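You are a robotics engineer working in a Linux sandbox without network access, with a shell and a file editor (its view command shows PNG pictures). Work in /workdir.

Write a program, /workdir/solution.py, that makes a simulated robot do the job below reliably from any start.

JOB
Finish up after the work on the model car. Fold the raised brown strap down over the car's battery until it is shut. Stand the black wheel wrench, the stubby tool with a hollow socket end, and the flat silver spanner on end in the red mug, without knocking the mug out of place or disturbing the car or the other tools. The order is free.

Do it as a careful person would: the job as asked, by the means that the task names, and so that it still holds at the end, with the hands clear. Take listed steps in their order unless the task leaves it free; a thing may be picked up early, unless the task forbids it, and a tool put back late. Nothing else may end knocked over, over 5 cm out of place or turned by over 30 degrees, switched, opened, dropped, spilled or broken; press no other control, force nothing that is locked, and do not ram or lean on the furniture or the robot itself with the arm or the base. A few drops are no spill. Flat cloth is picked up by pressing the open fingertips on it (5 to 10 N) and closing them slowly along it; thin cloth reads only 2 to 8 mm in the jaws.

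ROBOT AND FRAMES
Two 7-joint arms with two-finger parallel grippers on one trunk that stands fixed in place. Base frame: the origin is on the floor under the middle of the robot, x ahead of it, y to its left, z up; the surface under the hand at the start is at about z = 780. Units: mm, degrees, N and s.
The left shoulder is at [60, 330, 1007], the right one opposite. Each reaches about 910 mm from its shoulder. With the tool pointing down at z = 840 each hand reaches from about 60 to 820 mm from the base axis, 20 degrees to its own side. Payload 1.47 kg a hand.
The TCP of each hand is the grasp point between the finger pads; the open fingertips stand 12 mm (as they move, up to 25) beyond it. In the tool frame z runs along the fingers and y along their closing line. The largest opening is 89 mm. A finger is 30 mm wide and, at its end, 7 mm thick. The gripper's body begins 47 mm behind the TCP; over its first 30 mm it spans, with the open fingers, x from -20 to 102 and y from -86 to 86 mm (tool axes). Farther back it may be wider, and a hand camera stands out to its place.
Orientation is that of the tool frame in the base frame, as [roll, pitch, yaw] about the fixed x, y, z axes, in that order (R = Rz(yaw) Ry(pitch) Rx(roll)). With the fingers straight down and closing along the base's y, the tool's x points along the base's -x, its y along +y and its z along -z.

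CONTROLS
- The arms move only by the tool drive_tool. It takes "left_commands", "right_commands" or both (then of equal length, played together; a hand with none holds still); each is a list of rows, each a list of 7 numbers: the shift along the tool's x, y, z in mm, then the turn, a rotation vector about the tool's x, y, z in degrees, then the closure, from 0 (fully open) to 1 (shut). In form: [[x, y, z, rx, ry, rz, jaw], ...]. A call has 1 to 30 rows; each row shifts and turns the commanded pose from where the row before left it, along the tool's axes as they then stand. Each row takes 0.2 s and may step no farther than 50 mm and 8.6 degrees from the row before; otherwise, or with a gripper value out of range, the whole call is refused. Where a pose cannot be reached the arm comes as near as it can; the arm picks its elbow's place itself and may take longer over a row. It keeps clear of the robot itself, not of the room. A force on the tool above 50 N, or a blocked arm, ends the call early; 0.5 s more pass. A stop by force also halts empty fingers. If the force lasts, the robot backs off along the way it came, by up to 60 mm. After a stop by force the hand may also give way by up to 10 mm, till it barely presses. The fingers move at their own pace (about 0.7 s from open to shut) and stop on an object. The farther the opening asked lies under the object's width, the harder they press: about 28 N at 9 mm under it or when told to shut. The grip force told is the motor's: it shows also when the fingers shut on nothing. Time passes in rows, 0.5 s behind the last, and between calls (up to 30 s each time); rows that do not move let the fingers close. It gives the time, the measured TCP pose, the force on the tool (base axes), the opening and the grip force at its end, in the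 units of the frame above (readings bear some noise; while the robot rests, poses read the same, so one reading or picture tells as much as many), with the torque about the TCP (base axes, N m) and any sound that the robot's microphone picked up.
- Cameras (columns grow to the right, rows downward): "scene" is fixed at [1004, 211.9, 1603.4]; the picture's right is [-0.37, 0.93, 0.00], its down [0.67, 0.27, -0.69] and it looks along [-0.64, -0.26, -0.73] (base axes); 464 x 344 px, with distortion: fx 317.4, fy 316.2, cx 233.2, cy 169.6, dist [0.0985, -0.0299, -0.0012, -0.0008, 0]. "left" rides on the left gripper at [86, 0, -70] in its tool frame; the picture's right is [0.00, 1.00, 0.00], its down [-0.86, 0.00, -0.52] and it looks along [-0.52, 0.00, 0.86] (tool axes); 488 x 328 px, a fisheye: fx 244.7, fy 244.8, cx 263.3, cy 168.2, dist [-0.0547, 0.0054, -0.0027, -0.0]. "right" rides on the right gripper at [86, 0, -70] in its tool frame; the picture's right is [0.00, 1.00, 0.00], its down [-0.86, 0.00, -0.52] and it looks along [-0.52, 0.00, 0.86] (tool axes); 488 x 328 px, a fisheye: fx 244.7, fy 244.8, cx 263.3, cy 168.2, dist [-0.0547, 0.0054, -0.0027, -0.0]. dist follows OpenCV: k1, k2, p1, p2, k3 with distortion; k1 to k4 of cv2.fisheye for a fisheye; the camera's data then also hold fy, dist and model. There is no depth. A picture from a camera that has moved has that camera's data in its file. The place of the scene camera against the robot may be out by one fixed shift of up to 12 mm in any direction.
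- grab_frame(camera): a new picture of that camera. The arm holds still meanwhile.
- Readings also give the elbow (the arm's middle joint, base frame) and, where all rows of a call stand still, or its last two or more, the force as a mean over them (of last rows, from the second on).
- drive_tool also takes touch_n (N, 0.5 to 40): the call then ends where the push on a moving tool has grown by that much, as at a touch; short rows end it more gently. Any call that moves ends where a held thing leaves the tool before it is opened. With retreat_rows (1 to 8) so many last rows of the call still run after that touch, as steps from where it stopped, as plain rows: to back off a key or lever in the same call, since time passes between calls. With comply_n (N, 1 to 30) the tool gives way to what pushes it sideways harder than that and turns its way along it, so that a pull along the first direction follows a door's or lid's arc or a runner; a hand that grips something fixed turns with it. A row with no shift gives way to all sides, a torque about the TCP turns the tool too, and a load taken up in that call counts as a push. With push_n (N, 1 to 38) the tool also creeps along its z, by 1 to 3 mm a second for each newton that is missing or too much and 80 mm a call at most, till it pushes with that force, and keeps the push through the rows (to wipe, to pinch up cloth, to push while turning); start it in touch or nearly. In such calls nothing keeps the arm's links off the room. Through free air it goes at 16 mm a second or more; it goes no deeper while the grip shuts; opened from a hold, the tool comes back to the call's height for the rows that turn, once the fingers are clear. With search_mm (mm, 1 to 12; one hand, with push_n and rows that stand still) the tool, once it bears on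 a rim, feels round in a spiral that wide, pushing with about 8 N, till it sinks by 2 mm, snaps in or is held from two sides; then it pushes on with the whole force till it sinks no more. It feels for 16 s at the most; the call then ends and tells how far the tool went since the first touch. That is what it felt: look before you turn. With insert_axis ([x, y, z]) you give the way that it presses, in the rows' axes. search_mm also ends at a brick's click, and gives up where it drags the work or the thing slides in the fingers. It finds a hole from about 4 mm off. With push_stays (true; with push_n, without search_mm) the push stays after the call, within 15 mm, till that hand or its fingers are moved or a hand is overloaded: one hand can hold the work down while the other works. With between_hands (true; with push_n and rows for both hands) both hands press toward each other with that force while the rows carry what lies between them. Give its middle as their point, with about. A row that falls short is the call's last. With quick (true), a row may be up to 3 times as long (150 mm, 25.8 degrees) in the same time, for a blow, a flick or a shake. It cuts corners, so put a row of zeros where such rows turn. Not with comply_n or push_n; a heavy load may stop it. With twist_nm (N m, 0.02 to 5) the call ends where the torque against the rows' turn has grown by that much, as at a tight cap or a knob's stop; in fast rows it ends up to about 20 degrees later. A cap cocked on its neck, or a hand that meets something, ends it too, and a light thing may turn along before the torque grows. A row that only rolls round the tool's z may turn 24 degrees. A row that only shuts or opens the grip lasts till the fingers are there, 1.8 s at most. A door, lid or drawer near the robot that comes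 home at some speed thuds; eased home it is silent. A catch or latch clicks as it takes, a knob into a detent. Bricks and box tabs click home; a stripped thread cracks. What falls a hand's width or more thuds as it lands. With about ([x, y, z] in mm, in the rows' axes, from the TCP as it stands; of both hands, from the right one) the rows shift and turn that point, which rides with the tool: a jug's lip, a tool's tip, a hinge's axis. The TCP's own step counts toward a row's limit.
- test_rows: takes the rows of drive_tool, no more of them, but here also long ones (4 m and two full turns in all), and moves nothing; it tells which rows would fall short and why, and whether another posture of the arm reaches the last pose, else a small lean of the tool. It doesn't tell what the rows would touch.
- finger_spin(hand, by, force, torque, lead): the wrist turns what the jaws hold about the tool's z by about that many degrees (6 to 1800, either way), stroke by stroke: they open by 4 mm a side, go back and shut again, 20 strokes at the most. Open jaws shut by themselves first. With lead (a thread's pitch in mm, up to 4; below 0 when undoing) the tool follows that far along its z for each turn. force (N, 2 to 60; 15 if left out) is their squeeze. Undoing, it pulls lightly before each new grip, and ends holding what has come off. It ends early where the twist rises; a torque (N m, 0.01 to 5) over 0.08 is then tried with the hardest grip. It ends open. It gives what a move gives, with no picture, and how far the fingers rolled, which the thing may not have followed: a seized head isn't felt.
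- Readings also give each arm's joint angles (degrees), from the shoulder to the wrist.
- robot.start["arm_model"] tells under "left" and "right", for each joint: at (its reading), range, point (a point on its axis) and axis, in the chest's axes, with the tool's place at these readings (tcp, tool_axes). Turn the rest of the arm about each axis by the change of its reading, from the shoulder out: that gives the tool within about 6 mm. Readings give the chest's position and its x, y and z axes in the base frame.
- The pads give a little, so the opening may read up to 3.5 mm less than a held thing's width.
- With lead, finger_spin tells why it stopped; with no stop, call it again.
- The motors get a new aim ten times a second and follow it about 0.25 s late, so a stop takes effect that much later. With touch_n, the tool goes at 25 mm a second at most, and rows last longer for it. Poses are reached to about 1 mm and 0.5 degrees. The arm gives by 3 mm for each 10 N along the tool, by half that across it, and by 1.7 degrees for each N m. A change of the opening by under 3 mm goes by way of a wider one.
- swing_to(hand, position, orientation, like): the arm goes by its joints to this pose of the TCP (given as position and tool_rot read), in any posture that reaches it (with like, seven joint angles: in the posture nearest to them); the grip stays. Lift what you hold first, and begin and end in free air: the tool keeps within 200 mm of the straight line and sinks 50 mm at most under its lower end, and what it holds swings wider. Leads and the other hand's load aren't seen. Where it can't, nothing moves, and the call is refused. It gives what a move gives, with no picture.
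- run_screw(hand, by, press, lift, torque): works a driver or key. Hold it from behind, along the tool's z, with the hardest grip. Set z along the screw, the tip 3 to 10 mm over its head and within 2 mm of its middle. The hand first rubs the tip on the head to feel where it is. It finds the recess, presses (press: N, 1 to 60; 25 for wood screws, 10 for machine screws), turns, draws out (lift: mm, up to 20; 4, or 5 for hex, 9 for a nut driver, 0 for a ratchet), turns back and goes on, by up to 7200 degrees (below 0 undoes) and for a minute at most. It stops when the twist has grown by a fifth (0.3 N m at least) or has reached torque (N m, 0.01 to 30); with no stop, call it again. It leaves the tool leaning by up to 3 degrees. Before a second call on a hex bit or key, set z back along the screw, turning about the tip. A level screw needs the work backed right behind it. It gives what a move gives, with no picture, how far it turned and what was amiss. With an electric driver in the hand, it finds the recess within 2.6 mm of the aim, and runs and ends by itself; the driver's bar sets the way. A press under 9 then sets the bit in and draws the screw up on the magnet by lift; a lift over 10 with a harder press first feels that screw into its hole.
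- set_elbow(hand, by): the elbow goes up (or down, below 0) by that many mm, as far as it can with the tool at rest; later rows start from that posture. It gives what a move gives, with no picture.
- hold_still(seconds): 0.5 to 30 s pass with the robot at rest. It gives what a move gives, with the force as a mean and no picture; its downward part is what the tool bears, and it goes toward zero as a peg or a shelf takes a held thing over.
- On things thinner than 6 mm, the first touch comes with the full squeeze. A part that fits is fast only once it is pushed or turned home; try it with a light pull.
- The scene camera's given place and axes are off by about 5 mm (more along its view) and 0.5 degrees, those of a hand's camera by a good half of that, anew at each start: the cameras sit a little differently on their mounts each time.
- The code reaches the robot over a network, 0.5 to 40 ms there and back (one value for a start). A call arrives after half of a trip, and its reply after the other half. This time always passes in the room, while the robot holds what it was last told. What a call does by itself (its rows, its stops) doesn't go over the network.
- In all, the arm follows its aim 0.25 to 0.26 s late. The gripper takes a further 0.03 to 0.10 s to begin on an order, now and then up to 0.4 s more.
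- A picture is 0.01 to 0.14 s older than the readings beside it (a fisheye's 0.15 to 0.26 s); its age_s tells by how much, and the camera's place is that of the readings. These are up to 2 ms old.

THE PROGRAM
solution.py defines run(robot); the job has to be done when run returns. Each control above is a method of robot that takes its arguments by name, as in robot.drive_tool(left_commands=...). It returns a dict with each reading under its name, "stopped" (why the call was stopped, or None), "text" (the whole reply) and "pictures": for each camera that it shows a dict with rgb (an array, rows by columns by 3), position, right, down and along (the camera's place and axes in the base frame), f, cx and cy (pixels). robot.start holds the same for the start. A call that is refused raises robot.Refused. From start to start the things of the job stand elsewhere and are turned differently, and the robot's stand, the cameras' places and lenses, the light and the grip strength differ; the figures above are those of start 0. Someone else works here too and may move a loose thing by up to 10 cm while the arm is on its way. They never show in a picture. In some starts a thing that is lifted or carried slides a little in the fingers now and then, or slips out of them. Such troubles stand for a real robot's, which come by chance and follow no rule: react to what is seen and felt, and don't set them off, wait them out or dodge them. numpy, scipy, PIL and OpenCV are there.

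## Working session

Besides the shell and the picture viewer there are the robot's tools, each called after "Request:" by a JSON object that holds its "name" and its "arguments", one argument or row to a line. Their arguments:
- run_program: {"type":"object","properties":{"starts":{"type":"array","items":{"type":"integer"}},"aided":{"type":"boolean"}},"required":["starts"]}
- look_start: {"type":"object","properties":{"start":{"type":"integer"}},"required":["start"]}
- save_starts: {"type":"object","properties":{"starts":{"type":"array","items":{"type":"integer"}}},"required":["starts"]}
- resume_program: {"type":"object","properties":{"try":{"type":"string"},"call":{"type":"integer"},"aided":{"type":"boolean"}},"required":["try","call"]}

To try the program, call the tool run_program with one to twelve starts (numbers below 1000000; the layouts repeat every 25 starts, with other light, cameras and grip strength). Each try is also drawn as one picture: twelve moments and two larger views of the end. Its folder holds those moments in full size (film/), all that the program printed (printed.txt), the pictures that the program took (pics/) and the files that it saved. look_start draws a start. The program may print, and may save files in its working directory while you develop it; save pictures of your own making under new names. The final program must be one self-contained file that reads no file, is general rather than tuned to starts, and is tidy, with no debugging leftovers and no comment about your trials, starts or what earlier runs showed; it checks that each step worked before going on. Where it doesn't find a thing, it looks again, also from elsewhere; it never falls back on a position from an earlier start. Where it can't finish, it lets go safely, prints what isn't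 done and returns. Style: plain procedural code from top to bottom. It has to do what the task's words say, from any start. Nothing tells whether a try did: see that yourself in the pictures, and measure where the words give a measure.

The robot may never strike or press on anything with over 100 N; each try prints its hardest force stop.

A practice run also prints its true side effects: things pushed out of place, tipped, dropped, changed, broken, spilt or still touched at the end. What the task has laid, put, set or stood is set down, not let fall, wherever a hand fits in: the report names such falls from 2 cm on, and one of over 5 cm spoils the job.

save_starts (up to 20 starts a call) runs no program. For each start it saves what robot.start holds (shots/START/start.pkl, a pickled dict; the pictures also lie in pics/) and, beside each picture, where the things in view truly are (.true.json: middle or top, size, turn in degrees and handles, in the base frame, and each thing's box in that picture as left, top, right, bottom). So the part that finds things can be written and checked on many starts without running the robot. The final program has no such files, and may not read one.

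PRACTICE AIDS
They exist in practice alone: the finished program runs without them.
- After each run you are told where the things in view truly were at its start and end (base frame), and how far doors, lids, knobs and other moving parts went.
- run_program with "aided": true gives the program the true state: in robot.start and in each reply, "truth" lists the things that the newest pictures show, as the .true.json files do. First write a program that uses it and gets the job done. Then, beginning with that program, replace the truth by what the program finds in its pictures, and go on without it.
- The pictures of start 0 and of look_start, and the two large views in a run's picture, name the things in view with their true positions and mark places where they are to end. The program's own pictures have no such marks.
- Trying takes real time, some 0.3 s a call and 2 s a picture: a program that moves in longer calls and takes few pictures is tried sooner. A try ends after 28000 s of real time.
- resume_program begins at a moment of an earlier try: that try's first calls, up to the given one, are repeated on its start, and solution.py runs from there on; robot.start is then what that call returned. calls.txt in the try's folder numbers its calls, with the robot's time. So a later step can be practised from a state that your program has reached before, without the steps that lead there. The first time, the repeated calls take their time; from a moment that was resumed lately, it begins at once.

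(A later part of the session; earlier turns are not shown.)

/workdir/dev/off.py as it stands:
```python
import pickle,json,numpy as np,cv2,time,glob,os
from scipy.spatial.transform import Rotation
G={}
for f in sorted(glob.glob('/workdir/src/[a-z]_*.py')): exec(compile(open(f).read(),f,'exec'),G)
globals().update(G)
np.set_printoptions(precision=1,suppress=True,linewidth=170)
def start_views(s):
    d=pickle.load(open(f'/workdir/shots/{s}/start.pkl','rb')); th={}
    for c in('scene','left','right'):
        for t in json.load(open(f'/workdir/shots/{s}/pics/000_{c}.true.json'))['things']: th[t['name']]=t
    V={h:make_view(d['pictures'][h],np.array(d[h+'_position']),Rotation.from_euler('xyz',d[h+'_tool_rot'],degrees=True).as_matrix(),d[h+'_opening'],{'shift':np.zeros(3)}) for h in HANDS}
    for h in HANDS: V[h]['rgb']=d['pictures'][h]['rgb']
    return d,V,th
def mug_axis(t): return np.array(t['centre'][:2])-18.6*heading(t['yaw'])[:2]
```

```bash
cd /workdir; ./L 011_start7 | sed -n '24,70p' | cut -c1-150
```

```text
[ 24    65s] swing left -> [ 360.  660. 1180.  170.    0.] q [-30.8  -1.8 -16.5  83.5  -0.5  98.6 122.7]
[ 25    72s] swing right -> [ 329.4 -249.8 1066.9  192.7   53. ] q [ -23.6    7.4   40.9  100.     0.6  127.3 -173.1]
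[ 26    72s]   v7 find wrench [ 269.5 -265.5  192.7  780. ] r=0.69 err [-0.5 -0.5] -0.3 0.6s
[ 26    72s]   v7 mug [298.8  46.8] r=0.63 err [0.1 2.3] 0.3s
[ 26    72s]   grip right end 1 fit [94.2  0.  52.9 21. ] open 46.0 merit 3.3 stand True 1.5s
[ 29    78s] drive right -> [ 312.3 -255.8  878.6  192.7   21. ]  F [0.4, -0.6, -0.2] op 45.4
[ 30    78s]   v8 find wrench [ 271.5 -264.5  192.7  780. ] r=0.62 err [1.5 0.5] -0.3 0.4s
[ 31    80s] drive right -> [ 314.3 -254.8  840.6  192.7   21. ]  F [-0.6, 0.4, -0.6] op 45.4
[ 32    80s]   v9 find wrench [ 272.5 -265.   192.7  780. ] r=0.53 err [2.5 0. ] -0.3 0.4s
[ 33    82s] drive right -> [ 315.3 -255.3  814.6  192.7   21. ]  F [-0.4, -0.1, -0.3] op 45.4
[ 34    86s] drive right -> [ 315.3 -255.3  807.4  192.7   21. ] told [ 315.3 -255.3  798.6  192.7   21. ] TOUCH F [-0.7, -0.1, 0.3] op 45.4
[ 35    86s] drive right -> [ 315.3 -255.3  809.3  192.7   21. ]  F [-1.1, -0.1, 0.5] op 45.4
[ 37    87s]   v10 held wrench d=[-2.7  0.9  0.2  0.1] reach 110 r=0.50 err(tool) [-5.   0.1 -1.2] tilt 1 true(tool) [37.7  0.8 31.6] 0.8s
[ 38    89s] drive right -> [ 315.3 -255.3  829.3  192.7   21. ]  F [-0.2, 0.2, -1.6] op 26.0
[ 39    91s] drive right -> [ 315.3 -255.3  929.3  192.7   21. ]  F [-0.2, 1.0, -1.1] op 26.0
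[ 42   100s] drive right -> [242.2 -53.3 962.1   0.  -10. ]  F [-0.1, 0.3, -0.1] op 26.0
[ 43   100s]   v11 held wrench d=[ 2.9 -0.9  3.7  0.7] reach 114 r=0.54 err(tool) [-1.3 -1.8  0.7] tilt 31 true(tool) [37.6  0.9 31.7] 0.7s
[ 43   100s]   v11 mug [296.8  45.8] r=0.61 err [-1.9  1.3] 0.3s
[ 43   100s]   spot [-16.   0.] lean 0 worth 3.3
[ 45   104s] drive right -> [ 313.4   44.9 1003.7    0.   -68.3]  F [0.1, 0.2, -1.3] op 26.0
[ 46   104s]   v12 held wrench d=[ 0.2  1.2 -3.5 -0.7] reach 113 r=0.60 err(tool) [-1.6 -0.3 -2. ] tilt 90 true(tool) [37.8  0.6 31.7] 0.5s
[ 47   106s] drive right -> [311.4  46.1 990.5   0.  -69. ]  F [-0.3, 0.6, -1.7] op 26.0
[ 48   106s] ## The wrench did not go into the mug as planned; looking again.
[ 49   108s] drive right -> [ 311.4   46.1 1012.9    0.   -69. ]  F [1.3, -0.1, -0.6] op 26.0
[ 51   113s] drive right -> [213.4 -35.1 962.9 -15.  -10. ]  F [-0.1, -0.5, -0.4] op 26.0
[ 52   113s]   v14 held wrench d=[-0.5 -0.9  3.4  0.8] reach 113 r=0.59 err(tool) [-1.5 -0.7  0.6] tilt 31 true(tool) [37.6  0.1 31.6] 0.4s
[ 52   113s]   v14 mug [297.8  46.5] r=0.62 err [-0.9  2. ] 0.3s
[ 52   113s]   spot [-16.   4.] lean 0 worth 2.8
[ 54   117s] drive right -> [ 313.5   41.7 1003.4  -15.   -68.2]  F [0.0, 0.2, -1.1] op 26.0
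[ 55   117s]   v15 held wrench d=[ 0.2 -0.3  1.8  0.7] reach 114 r=0.60 err(tool) [-0.8 -1.1  1.4] tilt 89 true(tool) [37.3  0.2 31.9] 0.7s
[ 56   119s] drive right -> [313.5  41.7 991.4 -15.  -68.2]  F [0.8, 0.1, -1.0] op 26.0
[ 57   119s] ## The wrench did not go into the mug as planned; looking again.
[ 58   120s] drive right -> [ 313.5   41.7 1013.7  -15.   -68.2]  F [-1.5, -0.8, -1.5] op 26.0
[ 60   126s] drive right -> [215.3 -35.5 966.2 -15.  -10. ]  F [0.9, -0.9, -1.0] op 26.0
[ 61   126s]   v17 held wrench d=[-0.2 -0.3  0.3  0. ] reach 113 r=0.62 err(tool) [-1.5 -0.9  0.4] tilt 32 true(tool) [37.4  0.  32.1] 0.3s
[ 61   126s]   v17 mug [298.8  47.2] r=0.58 err [0.1 2.8] 0.2s
[ 61   126s]   spot [-16.   4.] lean 0 worth 2.8
[ 63   129s] drive right -> [ 314.5   42.4 1003.4  -15.   -68.2]  F [0.0, 0.0, 0.3] op 26.0
[ 64   129s]   v18 held wrench d=[ 0.2 -0.3  1.8  0.7] reach 114 r=0.60 err(tool) [-0.7 -1.   1.9] tilt 89 true(tool) [37.2  0.1 31.3] 0.6s
[ 65   131s] drive right -> [314.5  42.4 991.4 -15.  -68.2]  F [1.1, -1.2, -1.6] op 26.0
[ 66   131s] ## The wrench did not go into the mug as planned; looking again.
[ 67   132s] drive right -> [ 314.5   42.4 1014.3  -15.   -68.2]  F [0.2, 0.5, -1.0] op 26.0
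[ 69   138s] drive right -> [216.3 -34.8 966.2 -15.  -10. ]  F [-0.5, -0.1, -0.9] op 26.0
[ 70   138s]   v20 held wrench d=[-0.1 -0.6  0.4  0. ] reach 113 r=0.60 err(tool) [-1.5 -1.4  0.6] tilt 32 true(tool) [37.4  0.2 32. ] 0.4s
[ 70   138s]   v20 mug [299.2  48.5] r=0.56 err [0.6 4. ] 0.2s
[ 70   138s]   spot [-16.   4.] lean 0 worth 2.8
[ 72   142s] drive right -> [ 315.    43.7 1003.4  -15.   -68.2]  F [-0.2, -0.9, -1.5] op 26.0
```

```bash
cd /workdir/dev; O=0 python3 vv.py 011_start13 1.25 15 23 30 38; ../L 011_start13 | tail -42 | cut -c1-150 | grep "standing\|spot\|##\|held\|TOUCH"
```

```text
[201   373s] drive left -> [ 400.9 -274.   807.4  221.9   45. ] told [ 400.9 -274.   798.2  221.9   45. ] TOUCH F [-0.4, 0.1, 0.6] op 45.7
[204   375s]   v40 held wrench d=[-0.2  0.9 -0.7  0. ] reach 111 r=0.68 err(tool) [-0.  -0.3 -2.1] tilt 4 true(tool) [28.7  1.2 51.7] 0.3s
[209   382s]   v41 held wrench d=[-0.6  0.3  1.2  2.1] reach 112 r=0.71 err(tool) [ 0.8  0.1 -2.2] tilt 55 true(tool) [28.7  0.2 51.6] 0.7s
[209   382s]   spot [-16.   8.] lean 0 worth 2.9
[212   386s]   v42 held wrench d=[-0.2  0.3  0.2 -0.8] reach 111 r=0.63 err(tool) [-1.3 -0.4 -1.4] tilt 90 true(tool) [28.9  0.7 52.1] 0.4s
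[214   390s]   v43 held wrench d=[-0.2 -0.3  0.2 -0.7] reach 111 r=0.66 err(tool) [-0.9 -0.8 -1.2] tilt 90 true(tool) [28.6  0.5 51.8] 0.5s
[214   390s]   spot [-16.   8.] lean 0 worth 2.9
[218   400s] drive left -> [309.1 -98.2 907.1 150.  -45. ] told [309.1 -98.2 891.4 150.  -45. ] TOUCH F [0.5, -0.2, 0.2] op 25.7
[228   415s]   v45 standing wrench foot [-14.2   3. ] lean 2 to 87 r=0.32 err [ 0.7 -3.3  1. ] tilt 90 1.8s
[228   415s]   v45 standing spanner foot [-17.  -27.6] lean 36 to 53 r=0.32 err [-0.9 -3.2 -0.1] tilt 126 11.1s
[229   434s] ## The strap is shut and both tools stand in the mug.
```

View /workdir/view/a.png

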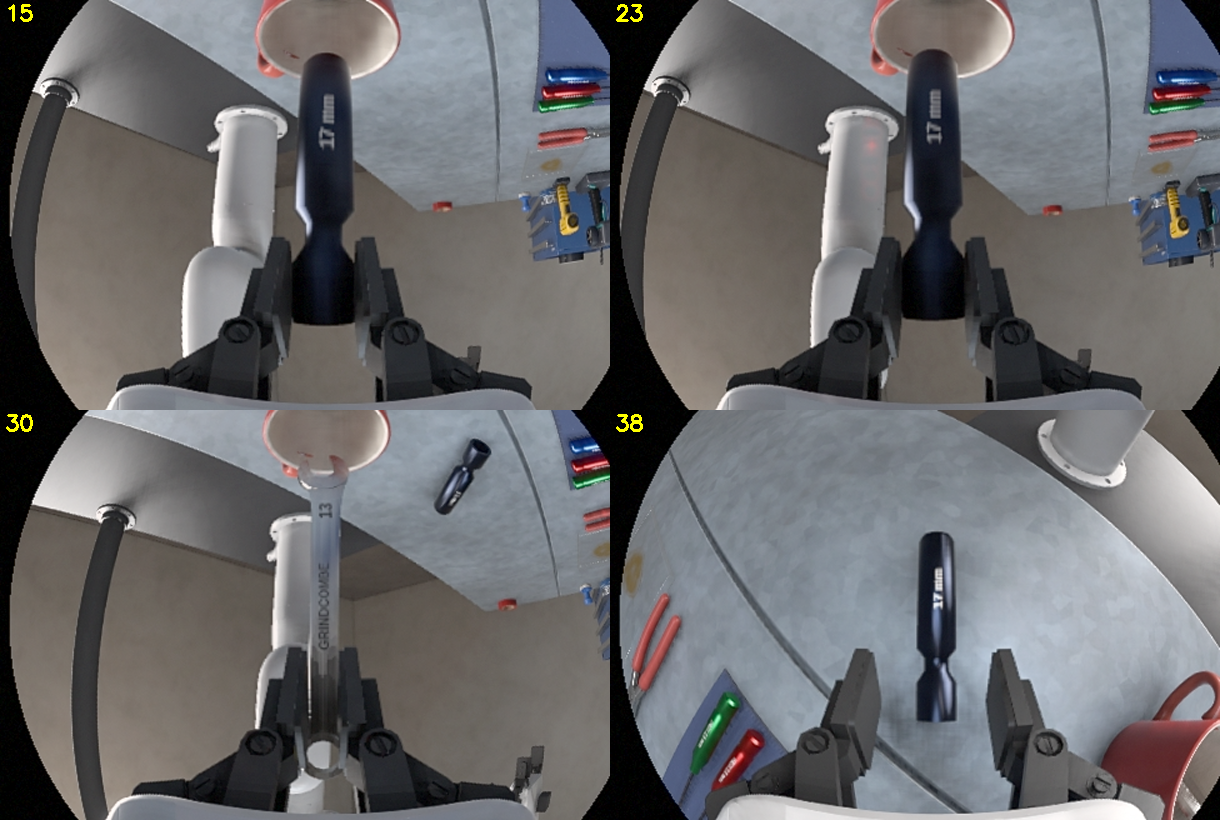

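```bash
cd /workdir; ls; wc -l src/* solution.py; cat build.sh; cat src/a_head.py
```

```text
L
__pycache__
build.sh
dev
pics
runs
shots
solution.py
src
start0
view
   161 src/a_head.py
   453 src/b_see.py
   364 src/c_plan.py
   628 src/d_act.py
  1755 solution.py
  3361 total
#!/bin/bash
cd /workdir
if [ "$1" = final ]; then cat src/a_head.py src/b_see.py src/c_plan.py src/d_act.py > solution.py
else cat src/a_head.py src/b_see.py src/c_plan.py src/d_act.py dev/z_debug.py > solution.py; fi
python3 -m py_compile solution.py && wc -l solution.py
"""Shut the model car's battery strap and stand the wheel wrench and the spanner in the red mug.

Units: mm, degrees, N. A hand pose is [x, y, z, yaw, pitch]: yaw is the way the hand's camera side
faces, pitch how far the fingers lean from straight down toward that side. A lying tool's place is
[x, y, yaw, height of what it lies on]. A held tool's fit is [x, y, z, angle]: its free end in the
tool frame, and the angle of its axis from the tool frame's x toward its z.
"""
import itertools

import cv2
import numpy as np
from scipy import fft
from scipy.spatial.transform import Rotation

UP = np.array([0.0, 0.0, 1.0])
HANDS = ("left", "right")
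SIDE = {"left": 1, "right": -1}
BENCH = 780.0
BENCH_AREA = (150.0, 600.0, -560.0, 560.0)
BENCH_MIDDLE_X = 380.0
FULL_OPENING = 89.0
CAMERA = np.array([86.0, 0.0, -70.0])
ARM_MARGIN = 45.0
POST = np.array([[-107.0, 0.0, 750.0], [-107.0, 0.0, 1500.0]])

MUG_RADIUS, MUG_INSIDE = 39.0, 35.0
MUG_FLOOR, MUG_RIM = BENCH + 7, BENCH + 95
HANDLE_WAYS = np.arange(0.0, 360.0, 10.0)
HANDLE_ARC = np.array([[52, 78], [65, 71], [72, 56], [66, 39], [52, 29]]) + [0, BENCH]

# The car's frame: origin under the near rear wheel's outer face, x across the car, y to its front.
AXLE_HEIGHT = BENCH + 100
WHEELBASE = 330.0
HINGE = np.array([103.0, 27.0, AXLE_HEIGHT])
STRAP_LENGTH = 140.0

# Half widths along each tool: the wrench from socket to handle, the spanner from ring to open jaw.
WRENCH_PROFILE = np.array([[-63, 12.7], [-36, 12.7], [-29, 7.5], [-22, 7.5], [-16, 12.7], [60, 12.7], [63, 10]])
SPANNER_PROFILE = np.array([[-66, 6.4], [-55, 6.0], [0, 6.0], [20, 6.5], [45, 7.6], [58, 9.8]])
LENGTH = {"wrench": 126.0, "spanner": 174.0}
AXIS_HEIGHT = {"wrench": 13.0, "spanner": 4.0}
GRIP_WIDTH = {"wrench": 26.0, "spanner": 13.0}
GRIP_PLAY = {"wrench": 6.0, "spanner": 10.0}
MOST_LEAN = {"wrench": 0.0, "spanner": 12.0}
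# By the end that is left free and goes into the mug: how far from it the fingers grip, and its width.
REACH = {("wrench", -1): 110.0, ("wrench", 1): 112.0, ("spanner", -1): 129.0, ("spanner", 1): 136.0}
FOOT_WIDTH = {("wrench", -1): 26.0, ("wrench", 1): 26.0, ("spanner", -1): 22.0, ("spanner", 1): 29.0}

TILTS = (45.0, 37.0, 53.0, 29.0, 21.0)
SHIFT_TILTS = (20.0, 0.0, 40.0)
STAND_YAWS = np.arange(0.0, 360.0, 15.0)
LOOK_YAWS = np.arange(0.0, 360.0, 45.0)
MOST_STEPS = 8
LOOK_LIFT = 260.0
RELEASE_OPENING = 40.0
PUSH_RADIUS = 105.0
# For looks at the strap: how far the camera is back from its hinge and above it, and the hand's pitch.
STRAP_LOOKS = ((160, 280, -8.0), (200, 260, -18.0), (250, 250, -28.0), (300, 250, -32.0))
TRAVEL_HEIGHT = BENCH + 295
PARK = {"left": np.array([360.0, 660.0, BENCH + 400, 170.0, 0.0]),
        "right": np.array([360.0, -660.0, BENCH + 400, 190.0, 0.0])}

# The least ratings at which a thing counts as seen.
SEEN = {"wrench": 0.45, "spanner": 0.3, "mug": 0.3, "mug from close": 0.21, "car": 0.35, "strap": 0.3, "fingers": 0.45}
SEEN_HELD = {"wrench": 0.35, "spanner": 0.22}
SEEN_STANDING = {"wrench": 0.3, "spanner": 0.19}


class Setback(Exception):
    """A step did not work; the job goes on by looking again."""


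# ---------------------------------------------------------------- geometry

def unit(v):
    return v / (np.linalg.norm(v, axis=-1, keepdims=True) + 1e-9)


def heading(degrees):
    a = np.radians(degrees)
    return np.stack([np.cos(a), np.sin(a), np.zeros_like(a)], -1)


def bearing(v):
    return np.degrees(np.arctan2(v[..., 1], v[..., 0]))


def wrap(degrees):
    return (degrees + 180.0) % 360.0 - 180.0


def at_height(xy, z):
    xy = np.asarray(xy, float)[..., :2]
    return np.concatenate([xy, np.broadcast_to(z, xy.shape[:-1])[..., None]], -1)


def segment_distance(points, a, b):
    share = np.clip((points - a) @ (b - a) / ((b - a) @ (b - a) + 1e-9), 0, 1)
    return np.linalg.norm(points - a - share[..., None] * (b - a), axis=-1)


def tool_axes(yaw, pitch):
    """The tool's axes as the columns of a matrix, for one pose or many."""
    yaw, pitch = np.broadcast_arrays(np.asarray(yaw, float), np.radians(pitch))
    ahead, c, s = heading(yaw), np.cos(pitch)[..., None], np.sin(pitch)[..., None]
    x, z = c * ahead + s * UP, s * ahead - c * UP
    return np.stack([x, np.cross(z, x), z], -1)


def pose_with(point, place, yaw, pitch):
    """The hand pose that brings a point of the tool frame to a place."""
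    return np.r_[place - tool_axes(yaw, pitch) @ point, yaw, pitch]


def raised(pose, by):
    return pose + np.array([0, 0, by, 0, 0])


def fingertip(opening):
    """How far the fingertips stand beyond the TCP; the fingers swing on 55 mm links."""
    return np.sqrt(55.0 ** 2 - (opening / 2 - 9) ** 2) - 30


def hand_boxes(opening):
    """The hand as boxes (low corner, high corner) in the tool frame, the fingers' ends first."""
    w, tip = opening / 2, fingertip(opening)
    boxes = []
    for low, high in (([-15, w, tip - 12], [15, w + 7, tip]),
                      ([-15, w, tip - 45], [15, w + 14, tip - 12]),
                      ([-20, w, -95], [20, w + 42, tip - 42])):
        boxes += [(low, high), ([low[0], -high[1], low[2]], [high[0], -low[1], high[2]])]
    boxes += [([-38, -54, -160], [38, 54, -49]), ([-58, -17, -128], [-38, 17, -80]),
              ([38, -24, -95], [104, 24, -47])]
    return np.array(boxes, float)


def box_corners(boxes):
    return np.stack([np.where(pick, boxes[:, 1], boxes[:, 0]) for pick in itertools.product((0, 1), repeat=3)], 1)


def on_car(car, points):
    """Points of the car's frame in the base frame; car is [x, y, yaw], or an array of such."""
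    car, points = np.asarray(car, float)[..., None, :], np.atleast_2d(points)
    return (at_height(car, 0.0) + points[..., :1] * heading(car[..., 2])
            + points[..., 1:2] * heading(car[..., 2] + 90) + points[..., 2:] * UP)


def climb(score, start, steps, levels=4):
    """Maximise a score, which rates many parameter rows at once, on ever finer grids."""
    best, steps = np.array(start, float), np.array(steps, float)
    grid = np.array(list(itertools.product(range(-2, 3), repeat=len(best))))
    grid = grid[np.argsort(np.abs(grid).sum(1), kind="stable")]
    for _ in range(levels):
        for _ in range(3):
            rates = score(best + grid * steps)
            move = grid[np.argmax(rates)]
            best = best + move * steps
            if np.abs(move).max() < 2:
                break
        steps /= 2
    return best, float(rates.max())
```

```bash
cd /workdir; cat src/d_act.py | head -420
```

```text
# ---------------------------------------------------------------- moving and looking

def measured(job, hand):
    reading = job["reading"]
    return (np.array(reading[hand + "_position"], float),
            Rotation.from_euler("xyz", reading[hand + "_tool_rot"], degrees=True).as_matrix())


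def joints_of(job, hand):
    return np.array(job["reading"][hand + "_joint angles"], float)


def opening_of(job, hand):
    return job["reading"][hand + "_opening"]


def pose_of(job, hand):
    """The pose that the hand was last told."""
    tcp, axes = job["aim"][hand]
    return np.r_[tcp, bearing(axes[:, 1]) + 90, np.degrees(np.arctan2(axes[2, 0], -axes[2, 2]))]


def note_aim(job, hand, poses):
    """Note which of the told poses the hand has come to; gives whether it is at one of them."""
    tcp, axes = measured(job, hand)
    told = tool_axes(poses[:, 3], poses[:, 4])
    turned = np.degrees(Rotation.from_matrix(axes.T @ told).magnitude())
    miss = np.linalg.norm(poses[:, :3] - tcp, axis=1) + 2 * turned
    k = np.argmin(miss)
    job["aim"][hand] = (poses[k, :3], told[k]) if miss[k] < 5 else (tcp, axes)
    return miss[k] < 9


def steps_along(job, hand, way, mm, degrees):
    """The poses, and the rows of drive_tool, that lead the hand through a list of poses."""
    poses = [pose_of(job, hand)]
    way = np.array(way, float)
    way[:, 3] += 360 * np.round((poses[0][3] - way[0, 3]) / 360)
    for pose in way:
        change = pose - poses[-1]
        count = int(max(np.linalg.norm(change[:3]) / mm, np.linalg.norm(change[3:]) / degrees)) + 1
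        poses += list(np.linspace(poses[-1], pose, count + 1)[1:])
    rows, (tcp, axes) = [], job["aim"][hand]
    for pose in poses[1:]:
        ahead = tool_axes(pose[3], pose[4])
        turn = Rotation.from_matrix(axes.T @ ahead).as_rotvec(degrees=True)
        rows.append(np.r_[axes.T @ (pose[:3] - tcp), turn, job["closure"][hand]].tolist())
        tcp, axes = pose[:3], ahead
    return np.array(poses), rows


def can_follow(job, hand, way):
    _, rows = steps_along(job, hand, way, 400, 30)
    return hand + " hand would fall short" not in job["robot"].test_rows(**{hand + "_commands": rows[:30]})


def drive(job, hand, way, mm=35.0, degrees=7.0, touch=None):
    """Move the hand through a list of poses; gives whether a touch of the given force ended the move."""
    poses, rows = steps_along(job, hand, way, mm, degrees)
    options = {"touch_n": touch} if touch else {}
    for first in range(0, len(rows), 30):
        job["reading"] = job["robot"].drive_tool(**{hand + "_commands": rows[first:first + 30]}, **options)
        job["heard"] += str(job["reading"].get("heard", ""))
        stopped, part = job["reading"]["stopped"], poses[first:first + 31]
        arrived = note_aim(job, hand, between([part], 12)[0] if stopped else part[-1:])
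        if job["held"][hand] and opening_of(job, hand) < 3:
            raise Setback(f"the {job['held'][hand]['name']} slipped out of the fingers")
        if stopped and touch and "as much as was asked" in stopped:
            return True
        if stopped or not arrived:
            raise Setback(stopped or f"the {hand} arm fell short of its way")
    return False


def set_fingers(job, hand, opening):
    if job["closure"][hand] != 1 - opening / FULL_OPENING:
        job["closure"][hand] = 1 - opening / FULL_OPENING
        job["reading"] = job["robot"].drive_tool(**{hand + "_commands": [[0] * 6 + [job["closure"][hand]]]})


def swing_once(job, hand, pose, joints):
    """Gives whether the robot had a way to the pose."""
    orientation = Rotation.from_matrix(tool_axes(pose[3], pose[4])).as_euler("xyz", degrees=True)
    try:
        job["reading"] = job["robot"].swing_to(hand=hand, position=pose[:3].tolist(), orientation=orientation.tolist(),
                                               like=joints.tolist())
    except job["robot"].Refused:
        return False
    job["last hand"] = hand
    if not note_aim(job, hand, pose[None]):
        raise Setback(f"the {hand} arm did not arrive: {job['reading']['stopped']}")
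    return True


def swing(job, hand, pose, joints):
    """Bring an empty hand up to a safe height and over to a pose, the other hand out of its way."""
    other, model = HANDS[hand == "left"], job["models"][hand]
    if pose is not PARK[hand] and np.linalg.norm(pose_of(job, other)[:3] - PARK[other][:3]) > 20:
        park(job, other)
    now = pose_of(job, hand)
    if now[2] < TRAVEL_HEIGHT - 30:
        drive(job, hand, [raised(now, TRAVEL_HEIGHT - now[2])])
    if not swing_once(job, hand, pose, joints):
        between_joints = (joints_of(job, hand) + joints)[None] / 2
        tcp, axes, _, _ = forward(model, between_joints)
        halfway = np.r_[tcp[0, :2], TRAVEL_HEIGHT + 40, bearing(axes[0, :, 1]) + 90, 0.0]
        if not (swing_once(job, hand, halfway, solve(model, between_joints, halfway[None], 15)[0][0])
                and swing_once(job, hand, pose, joints)):
            raise Setback(f"the {hand} arm cannot swing to where it should")


def park(job, hand):
    swing(job, hand, PARK[hand], job["models"][hand]["parked"])


def view_of(job, hand, picture):
    """A picture made ready for use; open, empty fingers in it serve to place the camera better."""
    camera, opening = job["cameras"][hand], opening_of(job, hand)
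    view = make_view(picture, *measured(job, hand), opening, camera)
    if opening > 30 and not job["held"][hand]:
        shift, rating = fit_camera(view, opening)
        if rating > camera["rating"]:
            camera.update(shift=camera["shift"] + shift, rating=rating)
            view["position"] = view["position"] + view["tool_axes"] @ shift
    return view


def look(job, hand):
    return view_of(job, hand, job["robot"].grab_frame(camera=hand)["pictures"][hand])


def look_from(job, poses, costs=0.0):
    """A picture from that one of the poses, each with its cost, which an empty hand reaches best."""
    choices = []
    for hand in HANDS:
        merits, joints = rate_ways(job, hand, [[pose] for pose in poses], hand_boxes(FULL_OPENING),
                                   obstacles(job, hand), (-25, 0, 25))
        merits -= costs + np.abs(joints - joints_of(job, hand)).max(1) / 400 + 0.4 * (hand != job["last hand"])
        choices += [(merits[k], hand, poses[k], joints[k]) for k in np.flatnonzero(merits > -50)]
    for _, hand, pose, joints in sorted(choices, key=lambda choice: -choice[0])[:6]:
        try:
            swing(job, hand, pose, joints)
        except Setback as setback:
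            print("Looking from elsewhere:", setback)
            continue
        set_fingers(job, hand, FULL_OPENING)
        return look(job, hand)
    raise Setback("no hand gets to where it should look from")


def look_over(job, place):
    """A picture of a place on the bench from above."""
    return look_from(job, [pose_with(CAMERA, at_height(place, BENCH + 390) + 40 * heading(yaw), yaw, 12.0)
                           for yaw in LOOK_YAWS + 17 * job["setback count"]])


def lookouts(job, near):
    """Pictures for a search along the whole bench, the nearest to a place first."""
    places = [(400, -250), (400, 250), (280, 0), (500, 0), (350, -450), (350, 450)]
    for place in sorted(places, key=lambda place: 0 if near is None else np.hypot(*(near[:2] - place))):
        try:
            yield place, look_over(job, place)
        except Setback as setback:
            print("Skipped a look:", setback)


# ---------------------------------------------------------------- keeping track of things

def note_mug(job, view, area):
    """Look for the mug in an area of a picture; gives how far it has moved, or None if it is not seen."""
    scene = job["scene"]
    place, rating = find_mug(view, area)
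    if rating < SEEN["mug"]:
        return None
    moved = np.inf if scene["mug"] is None else np.linalg.norm(place - scene["mug"])
    if moved > 15:
        scene["handle free"] = np.zeros(len(HANDLE_WAYS), bool)
    scene["mug"] = place
    scene["handle free"] |= handle_free(view, place)
    return moved


def note_tool(job, view, name, area, level):
    """Look for a lying tool in an area of a picture; gives how far it has moved, or None if it is not seen."""
    scene = job["scene"]
    place, rating = find_tool(view, name, area, scene["car"], level)
    if rating < SEEN[name]:
        return None
    before, scene["lying"][name] = scene["lying"].get(name), place
    job["last seen"][name] = place
    return np.inf if before is None else np.linalg.norm(lying_ends(name, place) - lying_ends(name, before), axis=1).max()


def note_held(job, hand, view):
    """Measure whether the tool has slid in the fingers; gives how far its free end has shifted."""
    held = job["held"][hand]
    fit, rating = fit_held(view, held, np.arange(-14.0, 15.0, 2.0), np.arange(-12.0, 13.0, 1.5))
    if rating < SEEN_HELD[held["name"]]:
        fit, rating = fit_held(view, held, np.arange(-30.0, 21.0, 2.0), np.arange(-25.0, 46.0, 1.5))
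        if rating < SEEN_HELD[held["name"]] + 0.12:
            raise Setback(f"it cannot be seen how the {held['name']} sits in the fingers")
    shift = np.linalg.norm(fit[:3] - held["fit"][:3])
    if shift > 3:
        held["fit"] = fit
    return shift


def survey(job):
    """First places of the car, the mug and the tools, from the pictures of the start."""
    scene = job["scene"]
    views = [view_of(job, hand, job["robot"].start["pictures"][hand]) for hand in HANDS]
    car, rating = find_car(views)
    if rating >= SEEN["car"]:
        scene["car"] = car
    place, rating = max((find_mug(view, BENCH_AREA) for view in views), key=lambda item: item[1])
    if rating >= SEEN["mug"]:
        scene["mug"] = place
        scene["handle free"] = np.any([handle_free(view, place) for view in views], 0)
    for name in LENGTH:
        places = [find_tool(view, name, BENCH_AREA, scene["car"])[0] for view in views]
        ratings = np.array([[fit_lying(view, name, place)[1] for view in views] for place in places])
        best = np.argmax(ratings.max(1) + 0.5 * ratings.min(1))
        if ratings[best].max() >= SEEN[name]:
            scene["lying"][name] = places[best]


def search_mug(job):
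    for place, view in lookouts(job, job["scene"]["mug"]):
        if note_mug(job, view, area_round(place, 280)) is not None:
            return
    raise Setback("the mug was not found")


def views_of_mug(job):
    """Pictures of the mug from above and from two sides, with the bare bench behind it where that can be."""
    scene, yaws = job["scene"], LOOK_YAWS + 17 * job["setback count"]
    for _ in range(4):
        views = [look_over(job, scene["mug"])]
        moved = note_mug(job, views[0], area_round(scene["mug"], 150))
        if moved is None:
            search_mug(job)
        elif moved < 50:
            poses = [pose_with(CAMERA, at_height(scene["mug"], MUG_RIM + 230) + 225 * heading(yaw), yaw, -10.0)
                     for yaw in yaws]
            costs = np.abs(scene["mug"][0] - 180 * heading(yaws)[:, 0] - BENCH_MIDDLE_X) / 500
            views.append(look_from(job, poses, costs))
            apart = np.abs(wrap(yaws - pose_of(job, job["last hand"])[3]))
            views.append(look_from(job, poses, costs + np.abs(apart - 100) / 50))
            if all(np.linalg.norm(fit_mug(view, scene["mug"])[0] - scene["mug"]) < 9 for view in views[1:]):
                return views
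    raise Setback("the mug does not stay in one place")


def inspect_mug(job):
    """Note which tools stand in the mug or lie across it."""
    scene, views = job["scene"], views_of_mug(job)
    for view in views[1:]:
        scene["handle free"] |= handle_free(view, scene["mug"])
    scene["standing"] = {}
    for name in LENGTH:
        if name not in scene["lying"] or scene["lying"][name][3] == MUG_RIM:
            scene["lying"].pop(name, None)
            ends, rating = fit_standing(views, name, scene["mug"])
            across, _ = find_tool(views[0], name, area_round(scene["mug"], 50), None, MUG_RIM)
            if np.mean([fit_lying(view, name, across)[1] for view in views]) > max(rating, SEEN[name]):
                scene["lying"][name] = across
            elif rating >= SEEN_STANDING[name]:
                scene["standing"][name] = ends - at_height(scene["mug"], 0.0)
                if name == "wrench":
                    views = [without_wrench(view, ends) for view in views]


def locate(job, name):
    """Look for a tool where it was last, then in the mug, then along the whole bench."""
    scene, near = job["scene"], job["last seen"].get(name)
    if near is not None and np.linalg.norm(near[:2] - scene["mug"]) > MUG_RADIUS:
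        if note_tool(job, look_over(job, near), name, area_round(near, 220), BENCH) is not None:
            return
    if near is not None:
        inspect_mug(job)
        if name in scene["standing"] or name in scene["lying"]:
            return
    for place, view in lookouts(job, near):
        if note_tool(job, view, name, area_round(place, 220), BENCH) is not None:
            return
    job["last seen"][name] = scene["mug"]
    raise Setback(f"the {name} was not found")


# ---------------------------------------------------------------- the strap

def inspect_strap(job):
    """Look at the strap from three places and refine the car's place; gives the strap's angle."""
    scene = job["scene"]
    if scene["car"] is None:
        car, rating = find_car([look_from(job, [pose_with(CAMERA, np.array([380, y, BENCH + 400]), 180, -10.0)])
                                for y in (-150, 200)])
        if rating < SEEN["car"]:
            raise Setback("the car was not found")
        scene["car"] = car
    car, views = scene["car"], []
    for offset in ([0, -20, 0], [0, 140, 0], [-90, 60, 0]):
        poses = [pose_with(CAMERA, on_car(car, HINGE + offset + [-back, 0, height])[0], car[2] + 180, pitch)
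                 for back, height, pitch in STRAP_LOOKS]
        views.append(look_from(job, poses, 0.3 * np.arange(len(poses))))
    car, rating = fit_car(views, car)
    car, angle, strap_rating = fit_strap(views, car)
    if rating < SEEN["car"] or strap_rating < SEEN["strap"]:
        scene["car"] = None
        raise Setback("the strap is not seen where the car should have it")
    scene["car"] = car
    return angle


def fold_strap(job, angle, force):
    """Lay the strap down with the shut fingertips and press it home; gives whether it was felt to shut."""
    for plan in plan_strap(job, angle)[:4]:
        hand, way = plan["hand"], plan["way"]
        swing(job, hand, way[0], plan["joints"])
        if can_follow(job, hand, way[1:]):
            break
    else:
        raise Setback("no arm can follow the strap")
    set_fingers(job, hand, 0.0)
    job["heard"] = ""
    drive(job, hand, way[1:2])
    blocked = drive(job, hand, way[2:-1], mm=5.0, touch=6.0)
    pressed = not blocked and drive(job, hand, [raised(way[-1], -9)], mm=1.0, touch=force)
    now = pose_of(job, hand)
    drive(job, hand, [raised(now, 40), np.r_[now[:2] + way[0, :2] - way[1, :2], way[0, 2:]]])
    if blocked:
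        raise Setback("the fingers met something on the strap's way down")
    return "click" in job["heard"] or (pressed and now[2] < way[-1, 2] + 2)


def shut_strap(job):
    """Gives whether the strap was felt and seen to be shut."""
    felt_shut, force = False, 8.0
    for _ in range(6):
        try:
            angle = inspect_strap(job)
            if felt_shut and angle < 8:
                return True
            felt_shut, force = fold_strap(job, angle, force), min(force + 3, 14.0)
        except Setback as setback:
            print("Strap:", setback)
            recover(job)
    return False


# ---------------------------------------------------------------- taking a tool

def approach_tool(job, name):
    """Bring a hand over the tool, leaning along it, until what it sees from there agrees with its plan."""
    scene = job["scene"]
    scene["clutter"] = np.zeros((0, 4))
    plan = choose_grip(job, name)
    for _ in range(6):
        hand, end, place = plan["hand"], plan["held"]["end"], scene["lying"][name]
        try:
            swing(job, hand, raised(grip_pose(plan["held"], place), LOOK_LIFT), plan["joints"])
        except Setback:
            job["setbacks"].append((name, hand, end))
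            raise
        set_fingers(job, hand, FULL_OPENING)
        view = look(job, hand)
        moved = note_tool(job, view, name, area_round(place, 140), place[3])
        if moved is None:
            job["last seen"][name] = scene["lying"].pop(name)
            raise Setback(f"the {name} is no longer where it was")
        note_mug(job, view, area_round(scene["mug"], 120))
        scene["clutter"] = find_clutter(view, name, scene["lying"][name])
        plan = choose_grip(job, name)
        if (plan["hand"], plan["held"]["end"]) == (hand, end) and moved < 30:
            pose = grip_pose(plan["held"], scene["lying"][name])
            if can_follow(job, hand, [raised(pose, 60), pose, raised(pose, 120)]):
                return plan
            job["setbacks"].append((name, hand, end))
            plan = choose_grip(job, name)
    raise Setback(f"no arm gets at the {name}")


def take_tool(job, name):
    """Grip the lying tool near one end and lift it; gives the hand that holds it."""
    scene, plan = job["scene"], approach_tool(job, name)
    hand, held, level = plan["hand"], plan["held"], scene["lying"][name][3]
    set_fingers(job, hand, plan["opening"])
    for height, touch in ((70, None), (32, 4.0)) if held["can stand"] else ((150, None),):
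        if drive(job, hand, [raised(grip_pose(held, scene["lying"][name]), height)], touch=touch):
            raise Setback(f"the hand met something over the {name}")
        moved = note_tool(job, look(job, hand), name, area_round(scene["lying"][name], 110), level)
        if moved is None or moved > 12:
            raise Setback(f"the {name} has moved")
    pose = grip_pose(held, scene["lying"][name])
    if drive(job, hand, [raised(pose, 6)], mm=4.0, touch=3.0):
        raise Setback(f"the fingers met something beside the {name}")
    if drive(job, hand, [raised(pose, -10 if level == BENCH else -2)], mm=0.8, touch=3.0):
        drive(job, hand, [raised(pose_of(job, hand), 0.2 + fingertip(GRIP_WIDTH[name]) - fingertip(plan["opening"]))])
    elif level == BENCH:
        raise Setback("the fingertips did not find the bench")
    set_fingers(job, hand, 0.0)
    sits_well = abs(opening_of(job, hand) - GRIP_WIDTH[name]) < 5
    if sits_well and held["can stand"]:
        fit, rating = fit_held(look(job, hand), held, np.arange(-40.0, 21.0), [0.0])
        slide = (fit[:3] - held["fit"][:3]) @ held_axis(held["fit"])
        held["fit"][:3] += slide * held_axis(held["fit"])
        sits_well = rating >= SEEN_HELD[name] and abs(slide) < GRIP_PLAY[name]
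    if not sits_well:
        set_fingers(job, hand, plan["opening"])
        job["setbacks"].append((name, hand, held["end"]))
        raise Setback(f"the {name} does not sit in the fingers as it should")
    held["source"] = scene["lying"].pop(name)
    job["held"][hand], pose = held, pose_of(job, hand)
    drive(job, hand, [raised(pose, 20)], mm=10.0)
    drive(job, hand, [raised(pose, 120 if level == BENCH else 70)], mm=25.0)
    return hand
```

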